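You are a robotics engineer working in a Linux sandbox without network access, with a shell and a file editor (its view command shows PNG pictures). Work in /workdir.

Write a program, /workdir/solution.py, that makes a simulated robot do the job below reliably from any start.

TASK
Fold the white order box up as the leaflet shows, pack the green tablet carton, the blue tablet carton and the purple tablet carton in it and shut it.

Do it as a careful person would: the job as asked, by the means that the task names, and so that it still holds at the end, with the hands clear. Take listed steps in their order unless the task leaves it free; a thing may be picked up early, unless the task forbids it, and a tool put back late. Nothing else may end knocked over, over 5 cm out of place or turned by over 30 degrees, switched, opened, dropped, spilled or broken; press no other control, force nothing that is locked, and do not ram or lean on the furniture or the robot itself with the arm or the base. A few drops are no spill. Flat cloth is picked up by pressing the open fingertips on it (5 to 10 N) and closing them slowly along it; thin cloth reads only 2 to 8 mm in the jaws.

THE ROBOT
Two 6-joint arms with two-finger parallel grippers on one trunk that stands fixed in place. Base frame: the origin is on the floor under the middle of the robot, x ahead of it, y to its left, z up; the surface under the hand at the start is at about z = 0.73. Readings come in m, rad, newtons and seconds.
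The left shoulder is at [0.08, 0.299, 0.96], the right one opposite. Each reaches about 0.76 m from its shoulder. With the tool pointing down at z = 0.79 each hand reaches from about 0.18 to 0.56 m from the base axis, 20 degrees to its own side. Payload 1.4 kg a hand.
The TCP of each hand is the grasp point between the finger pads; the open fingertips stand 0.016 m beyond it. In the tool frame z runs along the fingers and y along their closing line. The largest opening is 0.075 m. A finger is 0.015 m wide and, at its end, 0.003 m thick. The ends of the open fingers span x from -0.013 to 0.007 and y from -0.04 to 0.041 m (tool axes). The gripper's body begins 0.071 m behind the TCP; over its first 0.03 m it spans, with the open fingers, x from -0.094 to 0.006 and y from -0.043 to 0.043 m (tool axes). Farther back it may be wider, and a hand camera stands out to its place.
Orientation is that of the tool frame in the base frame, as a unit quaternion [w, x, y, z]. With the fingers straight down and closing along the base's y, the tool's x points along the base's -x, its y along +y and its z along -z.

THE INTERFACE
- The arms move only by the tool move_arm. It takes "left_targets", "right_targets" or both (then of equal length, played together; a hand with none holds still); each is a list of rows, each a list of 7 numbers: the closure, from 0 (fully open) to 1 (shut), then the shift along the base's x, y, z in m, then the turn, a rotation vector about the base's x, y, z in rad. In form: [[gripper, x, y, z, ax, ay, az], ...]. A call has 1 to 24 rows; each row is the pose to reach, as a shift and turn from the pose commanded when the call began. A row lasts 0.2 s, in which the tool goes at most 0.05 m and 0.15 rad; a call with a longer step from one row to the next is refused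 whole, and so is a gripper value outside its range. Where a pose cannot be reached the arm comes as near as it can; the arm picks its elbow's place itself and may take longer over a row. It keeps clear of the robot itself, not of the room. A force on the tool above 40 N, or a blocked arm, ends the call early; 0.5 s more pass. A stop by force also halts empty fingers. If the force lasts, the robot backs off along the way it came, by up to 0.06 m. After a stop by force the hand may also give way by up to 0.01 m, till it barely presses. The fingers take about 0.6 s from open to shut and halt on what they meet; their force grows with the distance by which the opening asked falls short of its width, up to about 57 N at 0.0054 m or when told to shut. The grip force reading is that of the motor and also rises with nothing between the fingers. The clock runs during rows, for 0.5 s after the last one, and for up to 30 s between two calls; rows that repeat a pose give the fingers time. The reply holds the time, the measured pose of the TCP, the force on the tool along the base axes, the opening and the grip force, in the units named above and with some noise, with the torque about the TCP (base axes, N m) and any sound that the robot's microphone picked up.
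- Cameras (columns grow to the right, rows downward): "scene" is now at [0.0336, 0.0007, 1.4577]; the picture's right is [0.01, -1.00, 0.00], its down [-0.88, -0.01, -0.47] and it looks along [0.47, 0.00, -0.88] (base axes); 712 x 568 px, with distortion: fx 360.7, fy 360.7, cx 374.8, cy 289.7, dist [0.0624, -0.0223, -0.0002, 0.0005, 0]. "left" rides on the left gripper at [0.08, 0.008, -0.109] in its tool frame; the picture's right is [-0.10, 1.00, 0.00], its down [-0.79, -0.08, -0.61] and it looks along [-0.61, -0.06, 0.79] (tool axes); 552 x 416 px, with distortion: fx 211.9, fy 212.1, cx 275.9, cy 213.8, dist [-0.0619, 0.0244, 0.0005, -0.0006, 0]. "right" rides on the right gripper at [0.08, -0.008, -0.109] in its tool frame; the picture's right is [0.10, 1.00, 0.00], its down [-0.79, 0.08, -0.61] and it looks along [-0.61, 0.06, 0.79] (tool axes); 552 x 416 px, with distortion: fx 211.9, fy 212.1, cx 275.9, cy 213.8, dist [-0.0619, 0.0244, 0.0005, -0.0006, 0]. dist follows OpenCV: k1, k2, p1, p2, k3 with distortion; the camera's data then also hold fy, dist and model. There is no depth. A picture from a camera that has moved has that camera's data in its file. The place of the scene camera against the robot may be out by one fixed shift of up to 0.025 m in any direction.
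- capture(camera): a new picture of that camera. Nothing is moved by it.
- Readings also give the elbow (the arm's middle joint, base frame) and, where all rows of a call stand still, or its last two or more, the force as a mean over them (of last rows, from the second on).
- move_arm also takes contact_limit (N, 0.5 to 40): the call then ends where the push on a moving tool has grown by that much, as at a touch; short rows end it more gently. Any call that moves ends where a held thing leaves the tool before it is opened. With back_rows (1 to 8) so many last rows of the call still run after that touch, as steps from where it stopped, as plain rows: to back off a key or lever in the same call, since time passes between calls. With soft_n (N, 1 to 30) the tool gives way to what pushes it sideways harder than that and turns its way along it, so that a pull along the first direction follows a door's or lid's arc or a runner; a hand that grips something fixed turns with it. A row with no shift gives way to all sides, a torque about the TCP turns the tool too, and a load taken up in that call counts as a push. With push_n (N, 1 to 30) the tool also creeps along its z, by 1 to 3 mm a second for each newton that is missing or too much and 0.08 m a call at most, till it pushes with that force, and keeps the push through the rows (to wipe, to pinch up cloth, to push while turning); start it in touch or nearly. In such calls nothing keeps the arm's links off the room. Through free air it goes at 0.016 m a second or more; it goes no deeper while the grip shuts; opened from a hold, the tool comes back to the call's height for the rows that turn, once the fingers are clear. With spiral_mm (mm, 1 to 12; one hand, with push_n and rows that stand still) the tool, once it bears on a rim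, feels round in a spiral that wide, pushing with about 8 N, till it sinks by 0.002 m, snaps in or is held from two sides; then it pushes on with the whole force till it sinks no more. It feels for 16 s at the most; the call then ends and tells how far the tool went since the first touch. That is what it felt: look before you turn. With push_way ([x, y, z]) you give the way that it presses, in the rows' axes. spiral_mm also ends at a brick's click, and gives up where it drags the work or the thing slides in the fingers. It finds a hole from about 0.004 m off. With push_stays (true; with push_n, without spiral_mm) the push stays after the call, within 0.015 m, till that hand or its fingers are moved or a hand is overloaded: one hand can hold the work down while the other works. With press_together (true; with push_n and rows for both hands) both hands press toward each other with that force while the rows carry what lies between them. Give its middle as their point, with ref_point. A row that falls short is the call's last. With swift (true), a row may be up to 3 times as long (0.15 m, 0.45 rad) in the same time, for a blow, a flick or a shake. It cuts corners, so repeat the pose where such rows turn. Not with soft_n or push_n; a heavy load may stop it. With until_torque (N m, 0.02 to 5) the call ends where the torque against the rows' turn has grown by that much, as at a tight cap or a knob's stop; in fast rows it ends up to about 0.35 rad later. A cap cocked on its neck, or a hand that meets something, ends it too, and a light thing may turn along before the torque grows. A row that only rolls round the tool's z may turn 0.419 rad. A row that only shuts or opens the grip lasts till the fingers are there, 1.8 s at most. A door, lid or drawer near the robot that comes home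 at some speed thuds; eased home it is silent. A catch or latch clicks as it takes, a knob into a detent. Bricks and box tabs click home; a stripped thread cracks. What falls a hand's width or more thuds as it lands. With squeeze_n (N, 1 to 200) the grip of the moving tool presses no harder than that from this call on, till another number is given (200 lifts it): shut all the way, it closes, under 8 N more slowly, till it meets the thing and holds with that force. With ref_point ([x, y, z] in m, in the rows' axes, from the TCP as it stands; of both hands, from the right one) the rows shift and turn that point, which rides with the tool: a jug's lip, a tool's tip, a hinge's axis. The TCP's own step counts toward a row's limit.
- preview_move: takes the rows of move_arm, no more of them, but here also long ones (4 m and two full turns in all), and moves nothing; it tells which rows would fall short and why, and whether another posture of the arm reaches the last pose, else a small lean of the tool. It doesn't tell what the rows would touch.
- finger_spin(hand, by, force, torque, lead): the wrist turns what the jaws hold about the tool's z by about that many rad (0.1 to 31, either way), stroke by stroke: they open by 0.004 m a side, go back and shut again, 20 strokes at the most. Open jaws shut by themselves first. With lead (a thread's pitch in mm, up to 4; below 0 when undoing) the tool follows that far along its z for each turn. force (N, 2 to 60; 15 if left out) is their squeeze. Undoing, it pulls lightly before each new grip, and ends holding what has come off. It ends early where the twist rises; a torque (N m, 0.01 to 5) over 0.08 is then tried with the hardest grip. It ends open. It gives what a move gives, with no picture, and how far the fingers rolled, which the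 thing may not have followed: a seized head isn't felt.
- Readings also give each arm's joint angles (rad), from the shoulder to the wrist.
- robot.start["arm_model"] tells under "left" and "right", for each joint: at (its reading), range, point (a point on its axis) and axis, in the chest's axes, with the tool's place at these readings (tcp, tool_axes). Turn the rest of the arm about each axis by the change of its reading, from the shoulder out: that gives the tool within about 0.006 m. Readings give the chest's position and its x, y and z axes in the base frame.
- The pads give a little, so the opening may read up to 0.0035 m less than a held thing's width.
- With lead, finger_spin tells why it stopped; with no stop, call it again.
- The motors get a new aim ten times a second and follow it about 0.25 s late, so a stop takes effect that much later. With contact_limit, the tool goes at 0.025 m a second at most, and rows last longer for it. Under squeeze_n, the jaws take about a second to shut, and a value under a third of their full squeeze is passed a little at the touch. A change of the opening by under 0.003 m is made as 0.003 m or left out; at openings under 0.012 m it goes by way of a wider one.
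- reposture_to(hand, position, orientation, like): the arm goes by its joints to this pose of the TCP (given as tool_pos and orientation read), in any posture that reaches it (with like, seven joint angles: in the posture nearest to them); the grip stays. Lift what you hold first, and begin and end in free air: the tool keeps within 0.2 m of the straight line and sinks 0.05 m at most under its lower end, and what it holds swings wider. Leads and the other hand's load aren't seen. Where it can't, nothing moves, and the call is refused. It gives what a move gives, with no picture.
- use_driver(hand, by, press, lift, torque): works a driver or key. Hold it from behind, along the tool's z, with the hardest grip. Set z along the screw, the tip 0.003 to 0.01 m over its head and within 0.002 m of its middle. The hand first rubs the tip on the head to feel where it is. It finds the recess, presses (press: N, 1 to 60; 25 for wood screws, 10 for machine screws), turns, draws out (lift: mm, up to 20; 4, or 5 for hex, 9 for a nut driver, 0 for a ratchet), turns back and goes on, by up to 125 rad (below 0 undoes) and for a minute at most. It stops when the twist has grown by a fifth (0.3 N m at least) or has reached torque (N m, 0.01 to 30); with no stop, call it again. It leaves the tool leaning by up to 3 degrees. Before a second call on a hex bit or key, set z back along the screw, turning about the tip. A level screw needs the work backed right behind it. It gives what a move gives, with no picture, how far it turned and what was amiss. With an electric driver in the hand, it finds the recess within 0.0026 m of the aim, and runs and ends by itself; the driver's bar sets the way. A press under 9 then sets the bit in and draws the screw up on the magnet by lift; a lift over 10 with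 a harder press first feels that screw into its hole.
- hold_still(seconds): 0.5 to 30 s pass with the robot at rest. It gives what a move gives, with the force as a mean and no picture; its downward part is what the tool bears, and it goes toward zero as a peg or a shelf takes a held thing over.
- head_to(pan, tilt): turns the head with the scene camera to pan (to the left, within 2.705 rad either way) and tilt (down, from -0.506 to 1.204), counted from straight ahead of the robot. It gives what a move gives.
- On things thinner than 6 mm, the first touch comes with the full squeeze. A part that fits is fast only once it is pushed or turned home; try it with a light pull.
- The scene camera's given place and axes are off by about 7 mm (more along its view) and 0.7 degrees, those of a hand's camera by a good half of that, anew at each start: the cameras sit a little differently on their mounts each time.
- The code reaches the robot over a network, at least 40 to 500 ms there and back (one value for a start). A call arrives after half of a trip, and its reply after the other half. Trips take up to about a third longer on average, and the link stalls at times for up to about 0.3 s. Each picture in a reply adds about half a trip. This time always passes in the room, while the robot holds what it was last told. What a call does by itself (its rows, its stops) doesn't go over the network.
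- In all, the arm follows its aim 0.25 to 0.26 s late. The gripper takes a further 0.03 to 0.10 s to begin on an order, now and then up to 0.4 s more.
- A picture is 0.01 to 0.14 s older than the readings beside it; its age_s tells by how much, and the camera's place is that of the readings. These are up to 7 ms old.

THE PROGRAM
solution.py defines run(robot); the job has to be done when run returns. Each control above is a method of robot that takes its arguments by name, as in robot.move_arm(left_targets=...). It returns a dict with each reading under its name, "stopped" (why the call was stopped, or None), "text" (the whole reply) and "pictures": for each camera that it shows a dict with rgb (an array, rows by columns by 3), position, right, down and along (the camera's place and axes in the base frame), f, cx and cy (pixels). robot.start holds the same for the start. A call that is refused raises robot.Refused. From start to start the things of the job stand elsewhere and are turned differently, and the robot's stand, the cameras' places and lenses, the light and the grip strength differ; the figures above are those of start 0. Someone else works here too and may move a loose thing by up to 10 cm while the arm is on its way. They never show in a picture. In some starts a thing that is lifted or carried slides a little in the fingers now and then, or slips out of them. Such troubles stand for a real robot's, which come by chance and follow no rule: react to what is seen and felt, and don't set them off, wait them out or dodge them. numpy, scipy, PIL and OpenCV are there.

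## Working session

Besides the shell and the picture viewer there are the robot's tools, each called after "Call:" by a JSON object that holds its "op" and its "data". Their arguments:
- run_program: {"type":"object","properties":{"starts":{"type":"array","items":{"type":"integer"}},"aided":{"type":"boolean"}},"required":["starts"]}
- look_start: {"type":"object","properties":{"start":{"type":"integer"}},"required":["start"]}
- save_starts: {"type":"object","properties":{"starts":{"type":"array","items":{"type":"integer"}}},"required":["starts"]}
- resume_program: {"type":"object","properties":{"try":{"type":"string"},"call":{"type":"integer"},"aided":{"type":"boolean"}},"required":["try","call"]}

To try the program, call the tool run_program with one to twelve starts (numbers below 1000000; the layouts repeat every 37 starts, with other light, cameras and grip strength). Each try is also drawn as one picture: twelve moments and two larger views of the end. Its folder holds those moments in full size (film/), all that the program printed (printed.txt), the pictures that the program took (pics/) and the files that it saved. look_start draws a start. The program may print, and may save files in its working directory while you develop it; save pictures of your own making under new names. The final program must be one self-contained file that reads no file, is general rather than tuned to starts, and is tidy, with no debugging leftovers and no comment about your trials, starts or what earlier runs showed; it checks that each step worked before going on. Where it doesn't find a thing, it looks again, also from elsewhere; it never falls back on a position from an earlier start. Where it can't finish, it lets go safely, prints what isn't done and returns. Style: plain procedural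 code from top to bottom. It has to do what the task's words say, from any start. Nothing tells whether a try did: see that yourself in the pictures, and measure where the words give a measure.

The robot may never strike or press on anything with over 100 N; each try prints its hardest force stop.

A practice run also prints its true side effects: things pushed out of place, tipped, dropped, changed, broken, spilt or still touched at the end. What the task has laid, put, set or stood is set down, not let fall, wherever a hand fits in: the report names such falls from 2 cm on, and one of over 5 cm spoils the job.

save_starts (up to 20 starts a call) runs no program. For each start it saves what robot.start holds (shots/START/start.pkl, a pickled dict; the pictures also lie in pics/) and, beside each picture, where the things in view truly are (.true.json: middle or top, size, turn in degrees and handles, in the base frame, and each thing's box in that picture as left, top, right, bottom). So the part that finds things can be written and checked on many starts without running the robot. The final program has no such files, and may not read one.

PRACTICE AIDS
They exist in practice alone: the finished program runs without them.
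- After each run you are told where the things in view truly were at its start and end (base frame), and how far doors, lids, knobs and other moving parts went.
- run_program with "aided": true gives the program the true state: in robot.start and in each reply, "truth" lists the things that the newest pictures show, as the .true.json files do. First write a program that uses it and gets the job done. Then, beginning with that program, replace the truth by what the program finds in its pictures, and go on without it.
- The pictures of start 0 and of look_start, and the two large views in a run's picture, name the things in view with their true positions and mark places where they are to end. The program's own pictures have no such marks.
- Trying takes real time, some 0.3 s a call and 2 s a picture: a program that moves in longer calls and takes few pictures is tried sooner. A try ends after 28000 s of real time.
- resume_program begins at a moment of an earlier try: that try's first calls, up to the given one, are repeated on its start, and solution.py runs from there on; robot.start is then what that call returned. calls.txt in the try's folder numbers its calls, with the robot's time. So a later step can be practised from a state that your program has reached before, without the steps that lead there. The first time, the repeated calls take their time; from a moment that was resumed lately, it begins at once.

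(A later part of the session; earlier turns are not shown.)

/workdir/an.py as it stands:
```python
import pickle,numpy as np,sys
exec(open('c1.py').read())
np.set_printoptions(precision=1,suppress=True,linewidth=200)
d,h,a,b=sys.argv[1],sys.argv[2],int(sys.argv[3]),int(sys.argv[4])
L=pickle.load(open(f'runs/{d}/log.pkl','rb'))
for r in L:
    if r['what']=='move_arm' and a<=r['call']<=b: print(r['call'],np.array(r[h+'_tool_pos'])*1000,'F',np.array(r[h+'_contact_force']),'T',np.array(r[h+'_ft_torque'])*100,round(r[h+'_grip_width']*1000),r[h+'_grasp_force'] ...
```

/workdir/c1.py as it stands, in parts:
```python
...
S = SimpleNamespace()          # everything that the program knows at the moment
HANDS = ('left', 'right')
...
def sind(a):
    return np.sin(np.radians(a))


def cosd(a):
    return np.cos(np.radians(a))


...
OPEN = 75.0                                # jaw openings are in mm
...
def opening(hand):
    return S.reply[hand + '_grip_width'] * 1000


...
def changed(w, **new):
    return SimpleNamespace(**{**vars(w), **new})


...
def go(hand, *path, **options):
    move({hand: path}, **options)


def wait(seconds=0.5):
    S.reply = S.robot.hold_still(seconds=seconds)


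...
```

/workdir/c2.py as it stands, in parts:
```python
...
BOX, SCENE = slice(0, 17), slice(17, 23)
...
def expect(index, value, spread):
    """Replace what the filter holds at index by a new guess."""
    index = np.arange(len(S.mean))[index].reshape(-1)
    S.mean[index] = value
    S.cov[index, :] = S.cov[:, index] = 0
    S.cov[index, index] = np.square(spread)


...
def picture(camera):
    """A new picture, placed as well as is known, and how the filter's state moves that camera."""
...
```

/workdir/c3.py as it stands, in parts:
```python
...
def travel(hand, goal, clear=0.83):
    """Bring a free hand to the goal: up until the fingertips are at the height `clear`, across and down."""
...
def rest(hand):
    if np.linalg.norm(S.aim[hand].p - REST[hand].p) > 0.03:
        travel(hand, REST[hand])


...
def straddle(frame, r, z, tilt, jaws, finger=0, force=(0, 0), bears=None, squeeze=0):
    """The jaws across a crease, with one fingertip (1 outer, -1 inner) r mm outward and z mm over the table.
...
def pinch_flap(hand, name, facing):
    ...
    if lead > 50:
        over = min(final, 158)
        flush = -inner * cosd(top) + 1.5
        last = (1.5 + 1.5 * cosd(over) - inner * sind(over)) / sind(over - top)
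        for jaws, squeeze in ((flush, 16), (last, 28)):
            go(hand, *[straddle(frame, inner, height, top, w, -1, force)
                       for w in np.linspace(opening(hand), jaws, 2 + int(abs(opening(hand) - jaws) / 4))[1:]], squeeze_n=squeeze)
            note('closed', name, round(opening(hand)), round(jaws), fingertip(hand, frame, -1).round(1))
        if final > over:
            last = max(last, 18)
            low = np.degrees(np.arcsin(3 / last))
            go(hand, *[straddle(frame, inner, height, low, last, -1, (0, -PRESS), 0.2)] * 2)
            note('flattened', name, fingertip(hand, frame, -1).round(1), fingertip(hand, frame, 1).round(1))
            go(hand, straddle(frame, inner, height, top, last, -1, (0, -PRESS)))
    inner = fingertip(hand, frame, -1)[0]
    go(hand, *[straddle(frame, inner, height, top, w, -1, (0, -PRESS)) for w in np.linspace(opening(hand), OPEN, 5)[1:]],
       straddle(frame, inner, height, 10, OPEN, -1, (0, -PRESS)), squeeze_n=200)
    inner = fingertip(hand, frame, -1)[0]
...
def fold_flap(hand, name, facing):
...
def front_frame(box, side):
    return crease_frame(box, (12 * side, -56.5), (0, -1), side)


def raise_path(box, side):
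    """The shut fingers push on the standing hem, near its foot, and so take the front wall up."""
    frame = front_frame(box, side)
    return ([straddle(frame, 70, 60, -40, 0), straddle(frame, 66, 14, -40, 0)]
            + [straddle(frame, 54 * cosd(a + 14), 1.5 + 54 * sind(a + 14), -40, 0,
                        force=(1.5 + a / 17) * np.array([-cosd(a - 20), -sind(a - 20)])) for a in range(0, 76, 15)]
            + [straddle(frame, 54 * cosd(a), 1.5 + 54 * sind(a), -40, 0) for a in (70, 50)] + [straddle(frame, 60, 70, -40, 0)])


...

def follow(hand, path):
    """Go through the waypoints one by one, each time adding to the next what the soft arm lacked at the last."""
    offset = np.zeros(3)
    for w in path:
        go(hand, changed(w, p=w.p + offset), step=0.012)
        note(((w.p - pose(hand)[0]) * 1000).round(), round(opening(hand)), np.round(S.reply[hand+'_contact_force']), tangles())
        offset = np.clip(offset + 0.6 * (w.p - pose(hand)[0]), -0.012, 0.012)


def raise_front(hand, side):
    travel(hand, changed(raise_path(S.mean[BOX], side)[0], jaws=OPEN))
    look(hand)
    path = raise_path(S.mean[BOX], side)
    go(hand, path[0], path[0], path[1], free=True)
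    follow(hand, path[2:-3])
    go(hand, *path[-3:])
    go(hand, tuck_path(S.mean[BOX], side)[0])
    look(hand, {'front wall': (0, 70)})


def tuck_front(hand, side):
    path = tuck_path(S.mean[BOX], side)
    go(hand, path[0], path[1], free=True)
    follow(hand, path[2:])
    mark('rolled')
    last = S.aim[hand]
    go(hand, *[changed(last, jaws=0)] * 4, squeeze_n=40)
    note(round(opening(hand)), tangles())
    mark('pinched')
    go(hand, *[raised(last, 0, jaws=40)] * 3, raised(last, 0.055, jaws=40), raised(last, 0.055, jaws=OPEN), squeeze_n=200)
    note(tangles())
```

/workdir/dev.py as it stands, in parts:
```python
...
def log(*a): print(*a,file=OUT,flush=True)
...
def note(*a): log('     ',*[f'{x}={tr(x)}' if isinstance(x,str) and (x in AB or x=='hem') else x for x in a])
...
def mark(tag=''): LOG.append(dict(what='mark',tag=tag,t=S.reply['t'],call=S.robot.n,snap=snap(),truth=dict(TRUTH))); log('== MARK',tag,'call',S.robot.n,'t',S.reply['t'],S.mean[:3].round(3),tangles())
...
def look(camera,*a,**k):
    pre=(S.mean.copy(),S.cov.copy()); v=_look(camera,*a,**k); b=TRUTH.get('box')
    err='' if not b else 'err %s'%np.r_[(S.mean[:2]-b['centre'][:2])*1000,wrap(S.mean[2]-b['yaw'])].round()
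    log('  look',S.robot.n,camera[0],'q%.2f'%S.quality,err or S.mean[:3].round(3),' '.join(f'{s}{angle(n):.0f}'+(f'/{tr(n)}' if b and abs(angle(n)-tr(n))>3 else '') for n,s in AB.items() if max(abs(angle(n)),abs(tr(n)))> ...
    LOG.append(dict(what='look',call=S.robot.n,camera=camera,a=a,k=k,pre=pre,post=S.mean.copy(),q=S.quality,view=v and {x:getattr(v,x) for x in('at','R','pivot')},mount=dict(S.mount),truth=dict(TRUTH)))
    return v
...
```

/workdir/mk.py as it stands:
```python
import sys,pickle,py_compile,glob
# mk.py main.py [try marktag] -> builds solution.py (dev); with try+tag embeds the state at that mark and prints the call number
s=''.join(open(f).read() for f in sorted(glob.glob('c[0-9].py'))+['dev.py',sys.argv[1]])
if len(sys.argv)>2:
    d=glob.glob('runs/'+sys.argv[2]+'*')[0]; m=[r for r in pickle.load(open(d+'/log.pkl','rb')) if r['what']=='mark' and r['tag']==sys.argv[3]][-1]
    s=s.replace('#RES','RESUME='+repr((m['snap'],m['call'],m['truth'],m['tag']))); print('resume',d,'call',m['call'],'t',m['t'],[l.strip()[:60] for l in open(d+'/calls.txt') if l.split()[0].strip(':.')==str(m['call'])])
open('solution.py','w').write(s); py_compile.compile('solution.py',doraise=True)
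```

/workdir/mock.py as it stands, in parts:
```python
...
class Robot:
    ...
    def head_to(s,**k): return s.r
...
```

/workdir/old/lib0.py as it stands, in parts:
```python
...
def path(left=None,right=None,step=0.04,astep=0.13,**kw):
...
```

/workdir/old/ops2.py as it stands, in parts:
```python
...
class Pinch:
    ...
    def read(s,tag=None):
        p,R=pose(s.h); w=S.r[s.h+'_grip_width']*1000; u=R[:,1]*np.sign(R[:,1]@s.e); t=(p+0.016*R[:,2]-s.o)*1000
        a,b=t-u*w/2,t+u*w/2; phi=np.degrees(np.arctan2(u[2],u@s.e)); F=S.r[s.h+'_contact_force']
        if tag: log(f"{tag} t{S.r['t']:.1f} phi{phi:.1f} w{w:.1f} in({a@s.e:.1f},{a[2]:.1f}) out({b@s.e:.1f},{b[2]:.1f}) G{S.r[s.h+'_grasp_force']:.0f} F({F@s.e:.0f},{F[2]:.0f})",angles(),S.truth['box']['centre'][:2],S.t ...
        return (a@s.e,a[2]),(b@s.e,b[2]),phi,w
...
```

```bash
cd /workdir && cut -c1-170 runs/034_start4/log.txt | grep -v down | head -90
```

```text
  look 274 r q0.89 err [11. -1.  0.] Rs58 Ls56 Rfe80 Lfe94/90 Rbe89 Lbe88 wt9/16 iw8/2
   !! 279 412.7 stopped in row 7 (right hand): the held thing left the tool; the commanded pose is now the []
  look 283 r q0.90 err [ 9. -3. -0.] Rs58 Ls56 Rfe81 Lfe94/89 Rbe88 Lbe88 wt12/22 iw10/2
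      tilted hem=69 top 40 lead 48 47 49 [-26.6  -2.1]
  look 293 r q0.89 err [ 8. -1.  0.] Rs58 Ls56 Rfe81 Lfe94/86 Rbe88 Lbe88 wt17/28 iw13/2
      tilted hem=82 top 31 lead 55 47 50 [-34.8  -1. ]
      closed hem=105 30 28 [-33.6  -1.9]
      closed hem=126 15 15 [-32.2  -1.8]
  look 305 r q0.89 err [ 8. -1.  0.] Rs58 Ls56 Rfe81 Lfe94/86 Rbe87 Lbe88 wt40/59 iw25/4
== MARK hem call 305 t 446.9 [   0.382   -0.093 -176.989] Rs55 Ls55 Rfe82 Lfe86 Rbe87 Lbe86 wt59 iw4
  look 308 r q0.81 err [ 8. -3. -0.] Rs57 Ls56 Rfe81 Lfe93/86 Rbe87 Lbe87 wt39/59 iw26/4
      gripped left side=88 2.0
  look 315 r q0.72 err [ 8. -5. -0.] Rs57 Ls56/72 Rfe81 Lfe94/86 Rbe88 Lbe88 wt39/59 iw27/4
  look 318 r q0.83 err [ 8. -4. -0.] Rs57 Ls73 Rfe81 Lfe94/86 Rbe88 Lbe88 wt40/59 iw26/4
      gripped right side=90 2.1
  look 325 r q0.66 err [ 9. -3.  0.] Rs57/71 Ls73 Rfe81 Lfe93/86 Rbe88 Lbe87 wt41/58 iw24/4
  look 328 r q0.84 err [ 9. -3.  0.] Rs72 Ls73 Rfe81 Lfe93/86 Rbe89 Lbe87 wt43/58 iw22/4
== MARK held call 330 t 484.1 [   0.389   -0.002 -179.56 ] Rs71 Ls72 Rfe82 Lfe86 Rbe87 Lbe86 wt58 iw4
  look 333 l q0.82 err [ 4. -1.  0.] Rs72 Ls73 Rfe81 Lfe93/86 Rbe88 Lbe87 wt46/58 iw21/4
      [-4.  2. -2.] 0 [-1.  2.  0.] Rs71 Ls71 Rfe82 Lfe86 Rbe87 Lbe86 fw2 wt62 iw4
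      [-2.  1.  2.] 0 [ 3.  2. -2.] Rs71 Ls71 Rfe82 Lfe86 Rbe87 Lbe86 fw6 wt70 iw4
      [1. 1. 1.] 0 [ 1.  3. -1.] Rs71 Ls71 Rfe82 Lfe86 Rbe87 Lbe86 fw7 wt85 iw5
      [3. 3. 0.] 0 [ 1.  2. -1.] Rs71 Ls71 Rfe82 Lfe86 Rbe87 Lbe86 fw6 wt99 iw7
      [5. 2. 4.] 0 [ 0.  1. -1.] Rs71 Ls71 Rfe82 Lfe86 Rbe87 Lbe86 wt61 iw3
      [ 2. -4.  5.] 0 [-1.  0.  1.] Rs71 Ls71 Rfe82 Lfe86 Rbe87 Lbe86 wt59 iw3
  look 344 l q0.83 err [ 4. -1.  0.] Rs73 Ls73 Rfe81 Lfe93/86 Rbe88 Lbe87 wt46/59 iw21/3
== MARK raised call 344 t 499.5 [   0.384   -0.    -179.72 ] Rs71 Ls71 Rfe82 Lfe86 Rbe87 Lbe86 wt59 iw3
      [-2. -9.  5.] 75 [-1.  4.  1.] Rs71 Ls71 Rfe82 Lfe86 Rbe87 Lbe86 wt66 iw3
      [ -3. -14.   8.] 75 [-2. 12.  0.] Rs71 Ls71 Rfe82 Lfe86 Rbe87 Lbe86 fw6 wt96 iw3
      [-1. -5.  2.] 75 [1. 8. 1.] Rs71 Ls71 Rfe87 Lfe87 Rbe87 Lbe86 fw10 wt125 iw9
      [  1.  33. -24.] 60 [-2.  1.  0.] Rs71 Ls71 Rfe82 Lfe90 Rbe87 Lbe86 wt63 iw2
      [ 1. 11. -7.] 44 [ 0. -1.  1.] Rs71 Ls71 Rfe82 Lfe90 Rbe87 Lbe86 wt63 iw2
      [-2. 11.  0.] 38 [-3.  1.  0.] Rs71 Ls71 Rfe82 Lfe90 Rbe87 Lbe86 wt63 iw2
      [-6. 25. -2.] 32 [-3.  2.  0.] Rs71 Ls71 Rfe82 Lfe90 Rbe87 Lbe86 wt63 iw2
      [-3. 28.  3.] 24 [-2.  2.  0.] Rs71 Ls71 Rfe82 Lfe90 Rbe86 Lbe86 wt63 iw2
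      [-5. 27.  3.] 13 [ 1. -1. -0.] Rs71 Ls71 Rfe82 Lfe90 Rbe86 Lbe86 wt63 iw2
== MARK rolled call 354 t 511.3 [   0.384   -0.    -179.72 ] Rs71 Ls71 Rfe82 Lfe90 Rbe86 Lbe86 wt63 iw2
      0 Rs71 Ls71 Rfe82 Lfe90 Rbe86 Lbe86 wt63 iw2
== MARK pinched call 355 t 513.1 [   0.384   -0.    -179.72 ] Rs71 Ls71 Rfe82 Lfe90 Rbe86 Lbe86 wt63 iw2
      Rs71 Ls71 Rfe82 Lfe90 Rbe86 Lbe86 wt63 iw2
== MARK front call 358 t 518.2 [   0.384   -0.    -179.72 ] Rs71 Ls71 Rfe82 Lfe90 Rbe86 Lbe86 wt63 iw2
  look 362 s q0.82 err [ 3. -1.  0.] Rs73 Ls73 Rfe81 Lfe93 Rbe88 Lbe87 wt46/63 iw21/2
END 526.4 Rs71 Ls71 Rfe82 Lfe90 Rbe86 Lbe86 wt63 iw2
```

```bash
cd /workdir && ls runs/034_start4/film runs/034_start4/pics | tr '\n' ' ' | cut -c1-1500; python3 an.py 034_start4 left 334 355 'front wall,wall top,inner wall'
```

```text
runs/034_start4/film: 00_399s.png 01_420s.png 02_420s.png 03_443s.png 04_467s.png 05_467s.png 06_492s.png 07_492s.png 08_518s.png 09_526s.png 10_526s.png 11_527s.png  runs/034_start4/pics: 318_right.json 318_right.png 321_right.json 321_right.png 330_right.json 330_right.png 341_right.json 341_right.png 354_right.json 354_right.png 357_right.json 357_right.png 364_right.json 364_right.png 367_right.json 367_right.png 375_right.json 375_right.png 378_right.json 378_right.png 383_left.json 383_left.png 395_left.json 395_left.png 414_scene.json 414_scene.png 
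334 [366.6 133.4 755.8] F [-0.1 -0.1  0.6] T [ 2.  0. -3.] 0 37.0 [0, 58, 4]
335 [371.2 117.4 758.4] F [-1.4  1.9  0.1] T [ 2.  1. -2.] 0 37.2 [2, 62, 4]
336 [369.5 113.7 768.5] F [ 2.8  1.5 -2.2] T [-1.  0. -3.] 0 37.2 [6, 70, 4]
337 [366.6 105.5 780.7] F [ 1.3  2.7 -1.1] T [ 4. -6.  0.] 0 36.8 [7, 85, 5]
338 [365.1  92.1 789.6] F [ 0.7  1.5 -0.9] T [-1. -1.  1.] 0 36.6 [6, 99, 7]
339 [363.4  80.8 791.5] F [ 0.1  0.6 -1.3] T [ 0. -1. -5.] 0 37.2 [0, 61, 3]
340 [366.   72.3 792.4] F [-1.4  0.   0.8] T [-1. -1. -4.] 0 37.1 [0, 59, 3]
341 [371.6 126.4 810.1] F [-0.4 -0.4 -1.3] T [ 1. -2.  0.] 0 36.7 [0, 59, 3]
342 [371.9 110.1 817.7] F [-0.8  0.5  0.6] T [ 5.  6. -4.] 75 0.1 [0, 59, 3]
345 [368.1 102.9 777.8] F [-0.1 -0.3  0.9] T [-1.  5.  2.] 75 0.1 [0, 59, 3]
346 [370.2  86.8 775.4] F [-0.6  4.3  1.1] T [13.  5. -5.] 75 0.6 [0, 66, 3]
347 [370.7  77.6 779.9] F [-1.8 11.8  0.5] T [ 39.  -3. -10.] 75 0.5 [6, 96, 3]
348 [369.3  57.7 790.8] F [0.8 7.7 1.2] T [ 71.  -3. -17.] 75 1.7 [10, 125, 9]
349 [367.4  17.  811.1] F [-1.5  0.7  0.1] T [-2. -2.  2.] 60 0.1 [0, 63, 2]
350 [366.7  43.2 786.6] F [ 0.5 -0.6  1. ] T [-5. -2.  3.] 44 0.1 [0, 63, 2]
351 [369.8  40.2 775.2] F [-2.7  0.9  0.3] T [ 1. -3. -5.] 38 0.1 [0, 63, 2]
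352 [373.5  25.2 772.4] F [-2.9  1.9  0.1] T [ 1. -2. -1.] 32 0.1 [0, 63, 2]
353 [370.5  23.1 762.5] F [-2.   1.6  0.5] T [-4. -2.  3.] 24 0.0 [0, 63, 2]
354 [372.2  28.1 760.5] F [ 1.4 -1.4 -0.5] T [2. 3. 1.] 13 0.1 [0, 63, 2]
355 [371.9  28.8 759.2] F [ 1.7 -0.8 -0.1] T [1. 3. 3.] 0 11.5 [0, 63, 2]
```

```bash
cd /workdir
python3 - <<'E'
s=open('c3.py').read()
a=s.index('def raise_path'); b=s.index('def follow'); c=s.index('def raise_front'); d=s.index('def tuck_front')
s=s[:a]+'''def raise_pose(box, side, fold, jaws, back=17, pull=0):
    """The jaws round the standing hem, `back` mm from its foot, with the front wall folded by so much."""
    tilt = -20 + 0.55 * fold
    return straddle(front_frame(box, side), 41 * cosd(fold) - back * sind(tilt), 1.5 + 41 * sind(fold) + back * cosd(tilt),
                    tilt, jaws, force=(-pull * sind(fold), pull * cosd(fold)))


def tuck_path(box, side):
    """The outer finger pushes the front wall upright while the inner one rolls the hem down inside it."""
    frame = front_frame(box, side)
    return [straddle(frame, r, z, tilt, jaws, 1, force, 0) for r, z, tilt, jaws, *force in (
        (62, 50, -48, OPEN, 0, 0), (56, 6, -48, OPEN, 0, 0), (28, 6, -48, OPEN, 0, 0), (21, 17, -48, OPEN, -2, 2),
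        (12, 25, -45, OPEN, -5, 2), (5, 26, -40, 60, -5, 0), (5, 24, -36, 44, -3, -2.5), (5, 23, -23, 38, -2, -4),
        (5, 22, -9, 32, -3, -5), (4, 19, 0, 24, -5, -3.5), (3, 17, 0, 13, -7, -2))]


'''+s[b:c]+'''def raise_front(hand, side):
    travel(hand, raise_pose(S.mean[BOX], side, 0, OPEN, 70))
    look(hand)
    box = S.mean[BOX]
    go(hand, raise_pose(box, side, 0, 45, 70), raise_pose(box, side, 0, 45, 20), free=True)
    go(hand, raise_pose(box, side, 0, 0, 20), squeeze_n=40)
    wait(1)
    note('gripped hem', opening(hand))
    follow(hand, [raise_pose(box, side, fold, 0, 20, 4.5) for fold in (20, 45, 65)])
    go(hand, raise_pose(box, side, 30, 0, 20), *[raise_pose(box, side, 30, 45, 20)] * 3, raise_pose(box, side, 30, OPEN, 70), squeeze_n=200)
    go(hand, tuck_path(box, side)[0])
    look(hand, {'front wall': (0, 70)})


'''+s[d:]
open('c3.py','w').write(s)
E
python3 mk.py m2.py && python3 mock.py 4; python3 mk.py m2.py 034 'held'
```

```text
mock ok 2 warnings 137 calls 280 s
resume runs/034_start4 call 330 t 484.1 ['330 484.1 s move_arm']
```

Call:
{"op": "resume_program", "data": {"try": "034_start4", "call": 330, "aided": true}}

```text
start 4: the program ran to its end; ended at 528 s after 31 calls; force stops 0; side effects: none; picture: runs/035_start4/film.png
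truly, at the start (base frame, m): white order box middle [0.359, 0.01, 0.731], turned -93.0 degrees; green tablet carton middle [0.303, 0.261, 0.738], turned -142.0 degrees; white order box inside top [0.361, 0.01, 0.733], turned -93.0 degrees; blue tablet carton middle [0.516, 0.186, 0.738], turned -15.0 degrees; purple tablet carton middle [0.472, -0.189, 0.738], turned 132.0 degrees; white order box right front ear middle [0.275, -0.093, 0.731], turned to -0.0 degrees (shut 90.0, open 0.0); white order box right side middle [0.354, -0.097, 0.731], turned to 0.0 degrees (shut 90.0, open 0.0); white order box right back ear middle [0.43, -0.1, 0.731], turned to 0.0 degrees (shut 90.0, open 0.0); white order box front wall middle [0.282, 0.014, 0.731], turned to -0.0 degrees (shut 90.0, open 0.0); white order box wall top middle [0.258, 0.015, 0.731], turned to -0.0 degrees (shut 90.0, open 0.0); white order box inner wall middle [0.234, 0.016, 0.731], turned to 0.0 degrees (shut 90.0, open 0.0); white order box back wall middle [0.436, 0.006, 0.731], turned to -0.0 degrees (shut 90.0, open 0.0); white order box left front ear middle [0.286, 0.121, 0.731], turned to -0.0 degrees (shut 90.0, open 0.0); white order box left side middle [0.364, 0.117, 0.731], turned to 0.0 degrees (shut 90.0, open 0.0); white order box right lid wing middle [0.506, -0.094, 0.731], turned to 0.0 degrees (shut 90.0, open 0.0); white order box lid middle [0.508, 0.003, 0.731], turned to -0.0 degrees (shut 90.0, open 0.0)
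truly, at the end (base frame, m): white order box middle [0.38, 0.002, 0.731], turned -180.0 degrees; green tablet carton middle [0.302, 0.263, 0.738], turned -144.0 degrees; white order box inside top [0.38, 0.0, 0.733], turned -180.0 degrees; blue tablet carton middle [0.522, 0.226, 0.738], turned -4.0 degrees; purple tablet carton middle [0.479, -0.326, 0.738], turned -115.0 degrees; grooved post middle [0.393, -0.374, 0.794], turned -90.0 degrees; grooved post middle [0.393, -0.43, 0.794], turned -90.0 degrees; grooved post middle [0.393, -0.486, 0.794], turned -90.0 degrees; peg board middle [0.393, -0.43, 0.744], turned -90.0 degrees; white order box lid flap middle [0.382, -0.215, 0.732], turned to -0.0 degrees (shut 90.0, open 0.0); battery middle [0.503, -0.423, 0.755], turned -90.0 degrees; white order box right lid wing middle [0.285, -0.15, 0.732], turned to 0.4 degrees (shut 90.0, open 0.0); battery middle [0.503, -0.485, 0.755], turned -90.0 degrees; white order box lid middle [0.381, -0.147, 0.732], turned to -0.1 degrees (shut 90.0, open 0.0); white order box inner wall middle [0.38, 0.082, 0.787], turned to 3.0 degrees (shut 90.0, open 0.0); white order box wall top middle [0.38, 0.087, 0.764], turned to 53.1 degrees (shut 90.0, open 0.0)
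truly, parts that move: white order box right front ear turns from 90 (shut) to 0 (open) degrees: -0 at the start, -0 to 102.2 on the way, 82.5 at the end; white order box right side turns from 90 (shut) to 0 (open) degrees: 0 at the start, 0 to 90.2 on the way, 71 at the end; white order box right back ear turns from 90 (shut) to 0 (open) degrees: 0 at the start, 0 to 87.3 on the way, 86.5 at the end; white order box front wall turns from 90 (shut) to 0 (open) degrees: -0 at the start, -0.3 to 86.5 on the way, 45 at the end; white order box wall top turns from 90 (shut) to 0 (open) degrees: -0 at the start, -0 to 118.4 on the way, 53.1 at the end; white order box inner wall turns from 90 (shut) to 0 (open) degrees: 0 at the start, -1.8 to 13.4 on the way, 3 at the end; white order box back wall turns from 90 (shut) to 0 (open) degrees: -0 at the start, -0.1 to 1.6 on the way, 0.2 at the end; white order box left front ear turns from 90 (shut) to 0 (open) degrees: -0 at the start, -0 to 101.6 on the way, 89.7 at the end
```

```bash
cd /workdir && cut -c1-170 runs/035_start4/log.txt | grep -v down | head -90
```

```text
  look 333 l q0.85 err [ 5. -2.  0.] Rs72 Ls73 Rfe81 Lfe93/86 Rbe88 Lbe87 wt44/58 iw21/4
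      gripped hem 2.1
      [-3.  1.  1.] 2 [ 1.  2. -3.] Rs71 Ls71 Rfe82 Lfe86 Rbe87 Lbe86 fw20 wt59 iw2
      [-2.  5. -4.] 2 [ 0.  4. -3.] Rs71 Ls71 Rfe82 Lfe86 Rbe87 Lbe86 fw51 wt41 bw2
      [-1.  4.  0.] 2 [-1.  5. -3.] Rs71 Ls71 Rfe82 Lfe86 Rbe87 Lbe86 fw70 wt36 iw-2
  look 343 l q0.81 err [ 5. -3.  0.] Rs72 Ls73 Rfe81 Lfe92/86 Rbe88 Lbe87 fw28/32 wt44/54 iw21/2
== MARK raised call 343 t 501.9 [   0.385   -0.001 -179.589] Rs71 Ls71 Rfe82 Lfe86 Rbe87 Lbe86 fw32 wt54 iw2
      [-5.  0. -3.] 75 [-2.  0.  2.] Rs71 Ls71 Rfe82 Lfe86 Rbe87 Lbe86 fw32 wt54 iw2
      [-1.  3.  2.] 75 [ 2.  1. -3.] Rs71 Ls71 Rfe82 Lfe86 Rbe87 Lbe86 fw42 wt54 iw2
      [-0.  1.  4.] 75 [ 0.  4. -5.] Rs71 Ls71 Rfe82 Lfe86 Rbe87 Lbe86 fw61 wt54 iw2
      [-1. -3.  4.] 60 [ 0.  3. -4.] Rs71 Ls71 Rfe82 Lfe86 Rbe87 Lbe86 fw66 wt54 iw2
      [ 0. -6.  5.] 45 [-0.  4. -0.] Rs71 Ls71 Rfe82 Lfe86 Rbe87 Lbe86 fw57 wt54 iw2
      [ 0. -3.  2.] 39 [-1.  3.  0.] Rs71 Ls71 Rfe82 Lfe86 Rbe86 Lbe86 fw67 wt57 iw3
      [0. 1. 0.] 38 [-3.  5.  1.] Rs71 Ls71 Rfe87 Lfe87 Rbe86 Lbe86 fw75 wt58 iw7
      [-0. 10. -5.] 38 [-5.  7.  1.] Rs71 Ls72 Rfe102 Lfe102 Rbe86 Lbe86 fw86 wt54 iw7
      [-1. 13. -7.] 38 [0. 2. 3.] Rs71 Ls72 Rfe100 Lfe100 Rbe86 Lbe86 fw86 wt54 iw7
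== MARK rolled call 353 t 513.1 [   0.385   -0.001 -179.589] Rs71 Ls72 Rfe100 Lfe100 Rbe86 Lbe86 fw86 wt54 iw7
      38 Rs71 Ls72 Rfe100 Lfe100 Rbe86 Lbe86 fw86 wt54 iw7
== MARK pinched call 354 t 514.5 [   0.385   -0.001 -179.589] Rs71 Ls72 Rfe100 Lfe100 Rbe86 Lbe86 fw86 wt54 iw7
      Rs71 Ls72 Rfe82 Lfe90 Rbe86 Lbe86 fw45 wt53 iw3
== MARK front call 357 t 519.6 [   0.385   -0.001 -179.589] Rs71 Ls72 Rfe82 Lfe90 Rbe86 Lbe86 fw45 wt53 iw3
  look 361 s q0.73 err [ 3. -1.  0.] Rs73 Ls73 Rfe81 Lfe92 Rbe88 Lbe87 fw28/45 wt44/53 iw21/3
END 528.0 Rs71 Ls72 Rfe82 Lfe90 Rbe86 Lbe86 fw45 wt53 iw3
```

```bash
cd /workdir
python3 - <<'E'
s=open('c3.py').read()
a=s.index('    return [straddle(frame, r, z, tilt, jaws, 1, force, 0)'); b=s.index('def follow')
s=s[:a]+'''    return [straddle(frame, r, z, tilt, jaws, -1, force, 0) for r, z, tilt, jaws, *force in (
        (56, 80, -50, OPEN, 0, 0), (56, 48, -50, 36, 0, 0), (22, 48, -50, 36, -2.5, -0.5), (2, 52, -50, 36, -3.5, -1),
        (-12, 54, -45, 35, -5, -0.5), (-23, 51, -37, 35, -5.5, -2), (-28, 42, -25, 36, -4, -5), (-27, 30, -11, 32, -4, -6),
        (-20, 20, 0, 24, -6, -4), (-10, 16, 0, 13, -8, -2))]


'''+s[b:]
s=s.replace("    go(hand, path[0], path[1], free=True)\n    follow(hand, path[2:])\n    mark('rolled')","    go(hand, path[0], changed(path[0], jaws=36), path[1], free=True)\n    follow(hand, path[2:])\n    mark('rolled')")
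open('c3.py','w').write(s)
E
python3 mk.py m2.py && python3 mock.py 4; python3 mk.py m2.py 035 'raised'
```

```text
mock ok 2 warnings 136 calls 280 s
resume runs/035_start4 call 343 t 501.9 ['343 501.9 s capture']
```

Call:
{"op": "resume_program", "data": {"try": "035_start4", "call": 343, "aided": true}}

```text
start 4: the program ran to its end; ended at 528 s after 17 calls; force stops 0; side effects: none; picture: runs/036_start4/film.png
truly, at the start (base frame, m): white order box middle [0.359, 0.01, 0.731], turned -93.0 degrees; green tablet carton middle [0.303, 0.261, 0.738], turned -142.0 degrees; white order box inside top [0.361, 0.01, 0.733], turned -93.0 degrees; blue tablet carton middle [0.516, 0.186, 0.738], turned -15.0 degrees; purple tablet carton middle [0.472, -0.189, 0.738], turned 132.0 degrees; white order box right front ear middle [0.275, -0.093, 0.731], turned to -0.0 degrees (shut 90.0, open 0.0); white order box right side middle [0.354, -0.097, 0.731], turned to 0.0 degrees (shut 90.0, open 0.0); white order box right back ear middle [0.43, -0.1, 0.731], turned to 0.0 degrees (shut 90.0, open 0.0); white order box front wall middle [0.282, 0.014, 0.731], turned to -0.0 degrees (shut 90.0, open 0.0); white order box wall top middle [0.258, 0.015, 0.731], turned to -0.0 degrees (shut 90.0, open 0.0); white order box inner wall middle [0.234, 0.016, 0.731], turned to 0.0 degrees (shut 90.0, open 0.0); white order box back wall middle [0.436, 0.006, 0.731], turned to -0.0 degrees (shut 90.0, open 0.0); white order box left front ear middle [0.286, 0.121, 0.731], turned to -0.0 degrees (shut 90.0, open 0.0); white order box left side middle [0.364, 0.117, 0.731], turned to 0.0 degrees (shut 90.0, open 0.0); white order box right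 lid wing middle [0.506, -0.094, 0.731], turned to 0.0 degrees (shut 90.0, open 0.0); white order box lid middle [0.508, 0.003, 0.731], turned to -0.0 degrees (shut 90.0, open 0.0)
truly, at the end (base frame, m): white order box middle [0.38, 0.002, 0.731], turned -180.0 degrees; green tablet carton middle [0.302, 0.263, 0.738], turned -144.0 degrees; white order box inside top [0.38, 0.0, 0.733], turned -180.0 degrees; blue tablet carton middle [0.522, 0.226, 0.738], turned -4.0 degrees; purple tablet carton middle [0.479, -0.326, 0.738], turned -115.0 degrees; grooved post middle [0.393, -0.374, 0.794], turned -90.0 degrees; grooved post middle [0.393, -0.43, 0.794], turned -90.0 degrees; grooved post middle [0.393, -0.486, 0.794], turned -90.0 degrees; peg board middle [0.393, -0.43, 0.744], turned -90.0 degrees; white order box lid flap middle [0.382, -0.215, 0.732], turned to -0.0 degrees (shut 90.0, open 0.0); battery middle [0.503, -0.423, 0.755], turned -90.0 degrees; white order box right lid wing middle [0.285, -0.15, 0.732], turned to 0.4 degrees (shut 90.0, open 0.0); battery middle [0.503, -0.485, 0.755], turned -90.0 degrees; white order box lid middle [0.381, -0.147, 0.732], turned to -0.1 degrees (shut 90.0, open 0.0); white order box inner wall middle [0.38, 0.079, 0.787], turned to 3.5 degrees (shut 90.0, open 0.0); white order box wall top middle [0.38, 0.086, 0.764], turned to 59.3 degrees (shut 90.0, open 0.0)
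truly, parts that move: white order box right front ear turns from 90 (shut) to 0 (open) degrees: -0 at the start, -0 to 132 on the way, 82.5 at the end; white order box right side turns from 90 (shut) to 0 (open) degrees: 0 at the start, 0 to 79 on the way, 71 at the end; white order box right back ear turns from 90 (shut) to 0 (open) degrees: 0 at the start, 0 to 86.6 on the way, 86.5 at the end; white order box front wall turns from 90 (shut) to 0 (open) degrees: -0 at the start, -0 to 96.6 on the way, 45.6 at the end; white order box wall top turns from 90 (shut) to 0 (open) degrees: -0 at the start, -0 to 79.6 on the way, 59.3 at the end; white order box inner wall turns from 90 (shut) to 0 (open) degrees: 0 at the start, -1.8 to 8.2 on the way, 3.5 at the end; white order box back wall turns from 90 (shut) to 0 (open) degrees: -0 at the start, -0 to 1.6 on the way, 0.1 at the end; white order box left front ear turns from 90 (shut) to 0 (open) degrees: -0 at the start, -0 to 132.1 on the way, 89.7 at the end
```

```bash
cd /workdir && cut -c1-170 runs/036_start4/log.txt | grep -v down | head -90
```

```text
      [-0.  3. -2.] 36 [-1.  2.  0.] Rs71 Ls71 Rfe82 Lfe86 Rbe87 Lbe86 fw46 wt70 iw4
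      [-1.  2. -1.] 36 [0. 1. 1.] Rs71 Ls71 Rfe82 Lfe86 Rbe87 Lbe86 fw59 wt80 iw5
      [-1.  1. -1.] 36 [-0.  4. -0.] Rs71 Ls71 Rfe94 Lfe94 Rbe87 Lbe86 fw70 wt76 iw5
      [-1.  3. -2.] 36 [-1.  4.  2.] Rs72 Ls72 Rfe113 Lfe112 Rbe87 Lbe86 fw88 wt66 iw5
      [-1.  5. -5.] 36 [-3.  5.  8.] Rs77 Ls77 Rfe127 Lfe126 Rbe86 Lbe86 fw96 wt65 iw5
      [ -1.   6. -15.] 32 [-2.  6. 15.] Rs77 Ls78 Rfe128 Lfe127 Rbe86 Lbe86 fw96 wt64 iw8
      [ -2.   9. -24.] 23 [-3.  8. 19.] Rs78 Ls78 Rfe130 Lfe130 Rbe86 Lbe86 fw97 wt66 iw7
      [ -2.  19. -29.] 13 [-0.  6. 18.] Rs78 Ls78 Rfe131 Lfe131 Rbe86 Lbe86 fw96 wt67 iw7
== MARK rolled call 352 t 512.5 [   0.385   -0.001 -179.589] Rs78 Ls78 Rfe131 Lfe131 Rbe86 Lbe86 fw96 wt67 iw7
      0 Rs79 Ls79 Rfe132 Lfe132 Rbe86 Lbe86 fw96 wt68 iw7
== MARK pinched call 353 t 514.0 [   0.385   -0.001 -179.589] Rs79 Ls79 Rfe132 Lfe132 Rbe86 Lbe86 fw96 wt68 iw7
      Rs71 Ls72 Rfe82 Lfe90 Rbe86 Lbe86 fw46 wt59 iw4
== MARK front call 356 t 519.4 [   0.385   -0.001 -179.589] Rs71 Ls72 Rfe82 Lfe90 Rbe86 Lbe86 fw46 wt59 iw4
  look 360 s q0.73 err [ 3. -1.  0.] Rs73 Ls73 Rfe81 Lfe92 Rbe88 Lbe87 fw28/46 wt44/59 iw21/4
END 527.8 Rs71 Ls72 Rfe82 Lfe90 Rbe86 Lbe86 fw46 wt59 iw4
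```

```bash
cd /workdir
python3 - <<'E'
import pickle
L=pickle.load(open('runs/031_start4/log.pkl','rb'))
for n in('left side','right side'):
    print(n,[(r['call'],round(r['t'],1),r['tr'][n]) for i,r in enumerate(L) if 'tr' in r and r['call']<152 and r['what']!='capture' and max(x['tr'][n] for x in L[max(0,i-3):i+1] if 'tr' in x)>100])
L=pickle.load(open('runs/027_start4/log.pkl','rb'))
for n in('left side','right side','lid flap'):
    print(n,[(r['call'],round(r['t'],1),r['tr'][n]) for i,r in enumerate(L) if 'tr' in r and r['what']!='capture' and max([x['tr'][n] for x in L[max(0,i-3):i+1] if 'tr' in x])>100])
print([(r['call'],r['tr']['wall top'],r['tr']['inner wall']) for r in L if 'tr' in r and 130<r['call']<186 and r['what']=='move_arm' and r['tr']['wall top']+r['tr']['inner wall']>5])
E
```

```text
left side [(50, 67.8, 114), (51, 69.2, 137), (52, 70.0, 101), (53, 70.8, 69), (54, 71.6, 69), (55, 72.4, 69), (63, 82.2, 118), (64, 83.5, 80), (65, 85.3, 69), (66, 86.3, 69), (90, 118.0, 127), (91, 118.9, 117), (92, 120.7, 137), (93, 122.4, 126), (94, 124.2, 119), (95, 126.6, 76), (96, 128.2, 76), (97, 129.1, 76)]
right side [(130, 176.3, 101), (131, 177.7, 117), (132, 179.1, 140), (133, 181.4, 71), (134, 182.8, 71), (135, 183.8, 71), (141, 191.0, 121), (142, 192.3, 121), (143, 193.8, 142), (144, 195.6, 135), (145, 197.2, 128), (146, 199.3, 78), (147, 200.7, 78), (148, 201.7, 78)]
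left side [(117, 165.6, 119), (118, 167.0, 140), (119, 169.4, 71), (120, 171.2, 71), (121, 172.1, 71)]
right side [(89, 125.6, 115), (90, 127.0, 139), (91, 129.5, 71), (92, 131.2, 71), (93, 132.2, 71)]
lid flap []
[(133, 18, 26), (134, 3, 7), (135, 3, 7), (136, 3, 7), (139, 3, 7), (140, 3, 7), (141, 3, 7), (142, 3, 7), (143, 21, 30), (144, 4, 9), (145, 4, 9), (146, 4, 9), (149, 4, 9), (150, 4, 9), (151, 4, 9), (152, 4, 9), (153, 21, 38), (154, 5, 14), (155, 5, 14), (156, 5, 14), (159, 5, 14), (160, 5, 14), (161, 5, 14), (162, 5, 14), (163, 20, 46), (164, 6, 18), (165, 6, 18), (166, 6, 18), (169, 6, 18), (170, 6, 18), (171, 6, 18), (172, 6, 18), (173, 18, 56), (174, 18, 99), (175, 9, 125), (176, 11, 106), (177, 10, 101), (178, 7, 72), (179, 7, 72), (180, 7, 72), (183, 7, 72)]
```

```bash
cd /workdir && python3 - <<'E'
s=open('c3.py').read()
s=s.replace('''        if final > over:
''','''        for _ in range(getattr(S,'dwell',0)):
            wait(4); note('dwell', name)
        if final > over:
''')
open('c3.py','w').write(s)
E
cat > m3.py <<'E'
def main(tag):
    for h in HANDS: rest(h)
    S.reply=S.robot.head_to(pan=0,tilt=1.05)
    expect(slice(0,3),[.4,0,0],[.3,.3,180]); look('scene',reach=.25,turns=range(-180,180,4))
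    for h in HANDS: picture(h)
    S.dwell=1; fold_flap('right','left side',1); S.dwell=5; fold_flap('right','left side',1); rest('right')
    S.dwell=3; fold_flap('left','right side',-1); rest('left'); mark('sides')
E
python3 mk.py m3.py && python3 mock.py 4
```

```text
mock ok 10 warnings 45 calls 92 s
```

Call:
{"op": "run_program", "data": {"starts": [4,41,78], "aided": true}}

```text
start 4: the program ran to its end; ended at 97 s after 74 calls; force stops 0; side effects: order box left side is still touched; picture: runs/037_start4/film.png
truly, at the start (base frame, m): white order box middle [0.359, 0.01, 0.731], turned -93.0 degrees; green tablet carton middle [0.303, 0.261, 0.738], turned -142.0 degrees; white order box inside top [0.361, 0.01, 0.733], turned -93.0 degrees; blue tablet carton middle [0.516, 0.186, 0.738], turned -15.0 degrees; purple tablet carton middle [0.472, -0.189, 0.738], turned 132.0 degrees; white order box right front ear middle [0.275, -0.093, 0.731], turned to -0.0 degrees (shut 90.0, open 0.0); white order box right side middle [0.354, -0.097, 0.731], turned to 0.0 degrees (shut 90.0, open 0.0); white order box right back ear middle [0.43, -0.1, 0.731], turned to 0.0 degrees (shut 90.0, open 0.0); white order box front wall middle [0.282, 0.014, 0.731], turned to -0.0 degrees (shut 90.0, open 0.0); white order box wall top middle [0.258, 0.015, 0.731], turned to -0.0 degrees (shut 90.0, open 0.0); white order box inner wall middle [0.234, 0.016, 0.731], turned to 0.0 degrees (shut 90.0, open 0.0); white order box back wall middle [0.436, 0.006, 0.731], turned to -0.0 degrees (shut 90.0, open 0.0); white order box left front ear middle [0.286, 0.121, 0.731], turned to -0.0 degrees (shut 90.0, open 0.0); white order box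 left side middle [0.364, 0.117, 0.731], turned to 0.0 degrees (shut 90.0, open 0.0); white order box right lid wing middle [0.506, -0.094, 0.731], turned to 0.0 degrees (shut 90.0, open 0.0); white order box lid middle [0.508, 0.003, 0.731], turned to -0.0 degrees (shut 90.0, open 0.0)
truly, at the end (base frame, m): white order box middle [0.369, -0.002, 0.732], turned -96.0 degrees; green tablet carton middle [0.303, 0.261, 0.738], turned -142.0 degrees; white order box inside top [0.37, -0.003, 0.733], turned -96.0 degrees; blue tablet carton middle [0.516, 0.186, 0.738], turned -15.0 degrees; purple tablet carton middle [0.472, -0.189, 0.738], turned 132.0 degrees; white order box left side middle [0.381, 0.104, 0.731], turned to -0.0 degrees (shut 90.0, open 0.0); white order box left front ear middle [0.302, 0.113, 0.732], turned to 1.2 degrees (shut 90.0, open 0.0); white order box left back ear middle [0.457, 0.095, 0.732], turned to 1.2 degrees (shut 90.0, open 0.0); white order box front wall middle [0.292, 0.006, 0.732], turned to 0.0 degrees (shut 90.0, open 0.0); white order box wall top middle [0.268, 0.009, 0.732], turned to -0.0 degrees (shut 90.0, open 0.0); white order box back wall middle [0.445, -0.011, 0.732], turned to -0.0 degrees (shut 90.0, open 0.0); white order box inner wall middle [0.245, 0.012, 0.732], turned to -0.0 degrees (shut 90.0, open 0.0); white order box left lid wing middle [0.53, 0.077, 0.732], turned to 0.1 degrees (shut 90.0, open 0.0); white order box lid middle [0.517, -0.019, 0.732], turned to 0.0 degrees (shut 90.0, open 0.0); white order box right side middle [0.357, -0.109, 0.732], turned to 0.1 degrees (shut 90.0, open 0.0); white order box right front ear middle [0.278, -0.1, 0.732], turned to 0.2 degrees (shut 90.0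, open 0.0)
truly, parts that move: white order box right front ear turns from 90 (shut) to 0 (open) degrees: -0 at the start, -0 to 0.2 on the way, 0.2 at the end; white order box right side turns from 90 (shut) to 0 (open) degrees: 0 at the start, 0 to 0.1 on the way, 0.1 at the end; white order box right back ear turns from 90 (shut) to 0 (open) degrees: 0 at the start, 0 to 0.3 on the way, 0.3 at the end; white order box front wall turns from 90 (shut) to 0 (open) degrees: -0 at the start, -0 to 0.2 on the way, 0 at the end; white order box wall top turns from 90 (shut) to 0 (open) degrees: -0 at the start, -0 to -0 on the way, -0 at the end; white order box inner wall turns from 90 (shut) to 0 (open) degrees: 0 at the start, 0 to 0 on the way, -0 at the end; white order box back wall turns from 90 (shut) to 0 (open) degrees: -0 at the start, -0 to 0.2 on the way, -0 at the end; white order box left front ear turns from 90 (shut) to 0 (open) degrees: -0 at the start, -0 to 1.3 on the way, 1.2 at the end

start 41: the program ran to its end; ended at 442 s after 262 calls; force stops 3, the hardest at 40 N; side effects: none; picture: runs/037_start41/film.png
truly, at the start (base frame, m): white order box middle [0.359, 0.01, 0.731], turned -93.0 degrees; green tablet carton middle [0.303, 0.261, 0.738], turned -142.0 degrees; white order box inside top [0.361, 0.01, 0.733], turned -93.0 degrees; blue tablet carton middle [0.516, 0.186, 0.738], turned -15.0 degrees; purple tablet carton middle [0.472, -0.189, 0.738], turned 132.0 degrees; white order box right side middle [0.354, -0.097, 0.731], turned to 0.0 degrees (shut 90.0, open 0.0); white order box right front ear middle [0.275, -0.093, 0.731], turned to -0.0 degrees (shut 90.0, open 0.0); white order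 box front wall middle [0.282, 0.014, 0.731], turned to -0.0 degrees (shut 90.0, open 0.0); white order box left side middle [0.364, 0.117, 0.731], turned to 0.0 degrees (shut 90.0, open 0.0); white order box left front ear middle [0.286, 0.121, 0.731], turned to -0.0 degrees (shut 90.0, open 0.0); white order box wall top middle [0.258, 0.015, 0.731], turned to -0.0 degrees (shut 90.0, open 0.0); white order box right back ear middle [0.43, -0.1, 0.731], turned to 0.0 degrees (shut 90.0, open 0.0); white order box inner wall middle [0.234, 0.016, 0.731], turned to 0.0 degrees (shut 90.0, open 0.0); white order box back wall middle [0.436, 0.006, 0.731], turned to -0.0 degrees (shut 90.0, open 0.0); white order box left back ear middle [0.441, 0.113, 0.731], turned to 0.0 degrees (shut 90.0, open 0.0); white order box right lid wing middle [0.506, -0.094, 0.731], turned to 0.0 degrees (shut 90.0, open 0.0)
truly, at the end (base frame, m): white order box middle [0.333, -0.055, 0.732], turned -90.0 degrees; green tablet carton middle [0.303, 0.261, 0.738], turned -142.0 degrees; white order box inside top [0.335, -0.055, 0.733], turned -90.0 degrees; blue tablet carton middle [0.516, 0.186, 0.738], turned -15.0 degrees; purple tablet carton middle [0.473, -0.202, 0.738], turned 139.0 degrees; grooved post middle [0.393, -0.374, 0.794], turned -90.0 degrees; grooved post middle [0.393, -0.43, 0.794], turned -90.0 degrees; grooved post middle [0.393, -0.486, 0.794], turned -90.0 degrees; peg board middle [0.393, -0.43, 0.744], turned -90.0 degrees; battery middle [0.503, -0.423, 0.755], turned -90.0 degrees; white order box right front ear middle [0.254, -0.162, 0.732], turned to 0.7 degrees (shut 90.0, open 0.0); white order box right side middle [0.333, -0.162, 0.732],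 turned to -0.0 degrees (shut 90.0, open 0.0); battery middle [0.503, -0.485, 0.755], turned -90.0 degrees; white order box right back ear middle [0.409, -0.163, 0.732], turned to 0.7 degrees (shut 90.0, open 0.0); lamp bar middle [0.576, -0.39, 0.738], turned -90.0 degrees; white order box left front ear middle [0.255, 0.052, 0.732], turned to 0.7 degrees (shut 90.0, open 0.0)
truly, parts that move: white order box right side turns from 90 (shut) to 0 (open) degrees: 0 at the start, 0 to 0.4 on the way, -0 at the end; white order box right front ear turns from 90 (shut) to 0 (open) degrees: -0 at the start, -0 to 0.7 on the way, 0.7 at the end; white order box front wall turns from 90 (shut) to 0 (open) degrees: -0 at the start, -0 to 0.3 on the way, 0.2 at the end; white order box left side turns from 90 (shut) to 0 (open) degrees: 0 at the start, -0.3 to 1 on the way, 0.9 at the end; white order box left front ear turns from 90 (shut) to 0 (open) degrees: -0 at the start, -0 to 1.4 on the way, 0.7 at the end; white order box wall top turns from 90 (shut) to 0 (open) degrees: -0 at the start, -0.1 to -0 on the way, -0.1 at the end; white order box right back ear turns from 90 (shut) to 0 (open) degrees: 0 at the start, 0 to 0.7 on the way, 0.7 at the end; white order box inner wall turns from 90 (shut) to 0 (open) degrees: 0 at the start, 0 to 0 on the way, -0 at the end

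start 78: the program ran to its end; ended at 316 s after 228 calls; force stops 6, the hardest at 40 N; side effects: none; picture: runs/037_start78/film.png
truly, at the start (base frame, m): white order box middle [0.359, 0.01, 0.731], turned -93.0 degrees; green tablet carton middle [0.303, 0.261, 0.738], turned -142.0 degrees; white order box inside top [0.361, 0.01, 0.733], turned -93.0 degrees; blue tablet carton middle [0.516, 0.186, 0.738], turned -15.0 degrees; purple tablet carton middle [0.472, -0.189, 0.738], turned 132.0 degrees; white order box right side middle [0.354, -0.097, 0.731], turned to 0.0 degrees (shut 90.0, open 0.0); white order box right front ear middle [0.275, -0.093, 0.731], turned to -0.0 degrees (shut 90.0, open 0.0); white order box front wall middle [0.282, 0.014, 0.731], turned to -0.0 degrees (shut 90.0, open 0.0); white order box wall top middle [0.258, 0.015, 0.731], turned to -0.0 degrees (shut 90.0, open 0.0); white order box right back ear middle [0.43, -0.1, 0.731], turned to 0.0 degrees (shut 90.0, open 0.0); white order box inner wall middle [0.234, 0.016, 0.731], turned to 0.0 degrees (shut 90.0, open 0.0); white order box back wall middle [0.436, 0.006, 0.731], turned to -0.0 degrees (shut 90.0, open 0.0); white order box left front ear middle [0.286, 0.121, 0.731], turned to -0.0 degrees (shut 90.0, open 0.0); white order box left side middle [0.364, 0.117, 0.731], turned to 0.0 degrees (shut 90.0, open 0.0); white order box right lid wing middle [0.506, -0.094, 0.731], turned to 0.0 degrees (shut 90.0, open 0.0); white order box lid middle [0.508, 0.003, 0.731], turned to -0.0 degrees (shut 90.0, open 0.0)
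truly, at the end (base frame, m): white order box middle [0.363, -0.035, 0.732], turned -90.0 degrees; green tablet carton middle [0.303, 0.261, 0.738], turned -142.0 degrees; white order box inside top [0.364, -0.035, 0.733], turned -90.0 degrees; blue tablet carton middle [0.516, 0.186, 0.738], turned -15.0 degrees; purple tablet carton middle [0.493, -0.227, 0.738], turned 115.0 degrees; grooved post middle [0.393, -0.374, 0.794], turned -90.0 degrees; grooved post middle [0.393, -0.43, 0.794], turned -90.0 degrees; grooved post middle [0.393, -0.486, 0.794], turned -90.0 degrees; peg board middle [0.393, -0.43, 0.744], turned -90.0 degrees; battery middle [0.503, -0.423, 0.755], turned -90.0 degrees; white order box right front ear middle [0.284, -0.143, 0.732], turned to 0.8 degrees (shut 90.0, open 0.0); battery middle [0.503, -0.485, 0.755], turned -90.0 degrees; white order box right side middle [0.363, -0.143, 0.732], turned to -0.0 degrees (shut 90.0, open 0.0); white order box right back ear middle [0.439, -0.142, 0.732], turned to 0.6 degrees (shut 90.0, open 0.0); white order box left front ear middle [0.284, 0.071, 0.733], turned to 0.6 degrees (shut 90.0, open 0.0); lamp bar middle [0.576, -0.39, 0.738], turned -90.0 degrees
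truly, parts that move: white order box right side turns from 90 (shut) to 0 (open) degrees: 0 at the start, 0 to 0.3 on the way, -0 at the end; white order box right front ear turns from 90 (shut) to 0 (open) degrees: -0 at the start, -0 to 0.8 on the way, 0.8 at the end; white order box front wall turns from 90 (shut) to 0 (open) degrees: -0 at the start, -0 to 0.6 on the way, 0.2 at the end; white order box wall top turns from 90 (shut) to 0 (open) degrees: -0 at the start, -0 to -0 on the way, -0 at the end; white order box right back ear turns from 90 (shut) to 0 (open) degrees: 0 at the start, 0 to 0.7 on the way, 0.6 at the end; white order box inner wall turns from 90 (shut) to 0 (open) degrees: 0 at the start, 0 to 0 on the way, 0 at the end; white order box back wall turns from 90 (shut) to 0 (open) degrees: -0 at the start, -0 to 0.2 on the way, -0 at the end; white order box left front ear turns from 90 (shut) to 0 (open) degrees: -0 at the start, -0 to 1.4 on the way, 0.6 at the end
```

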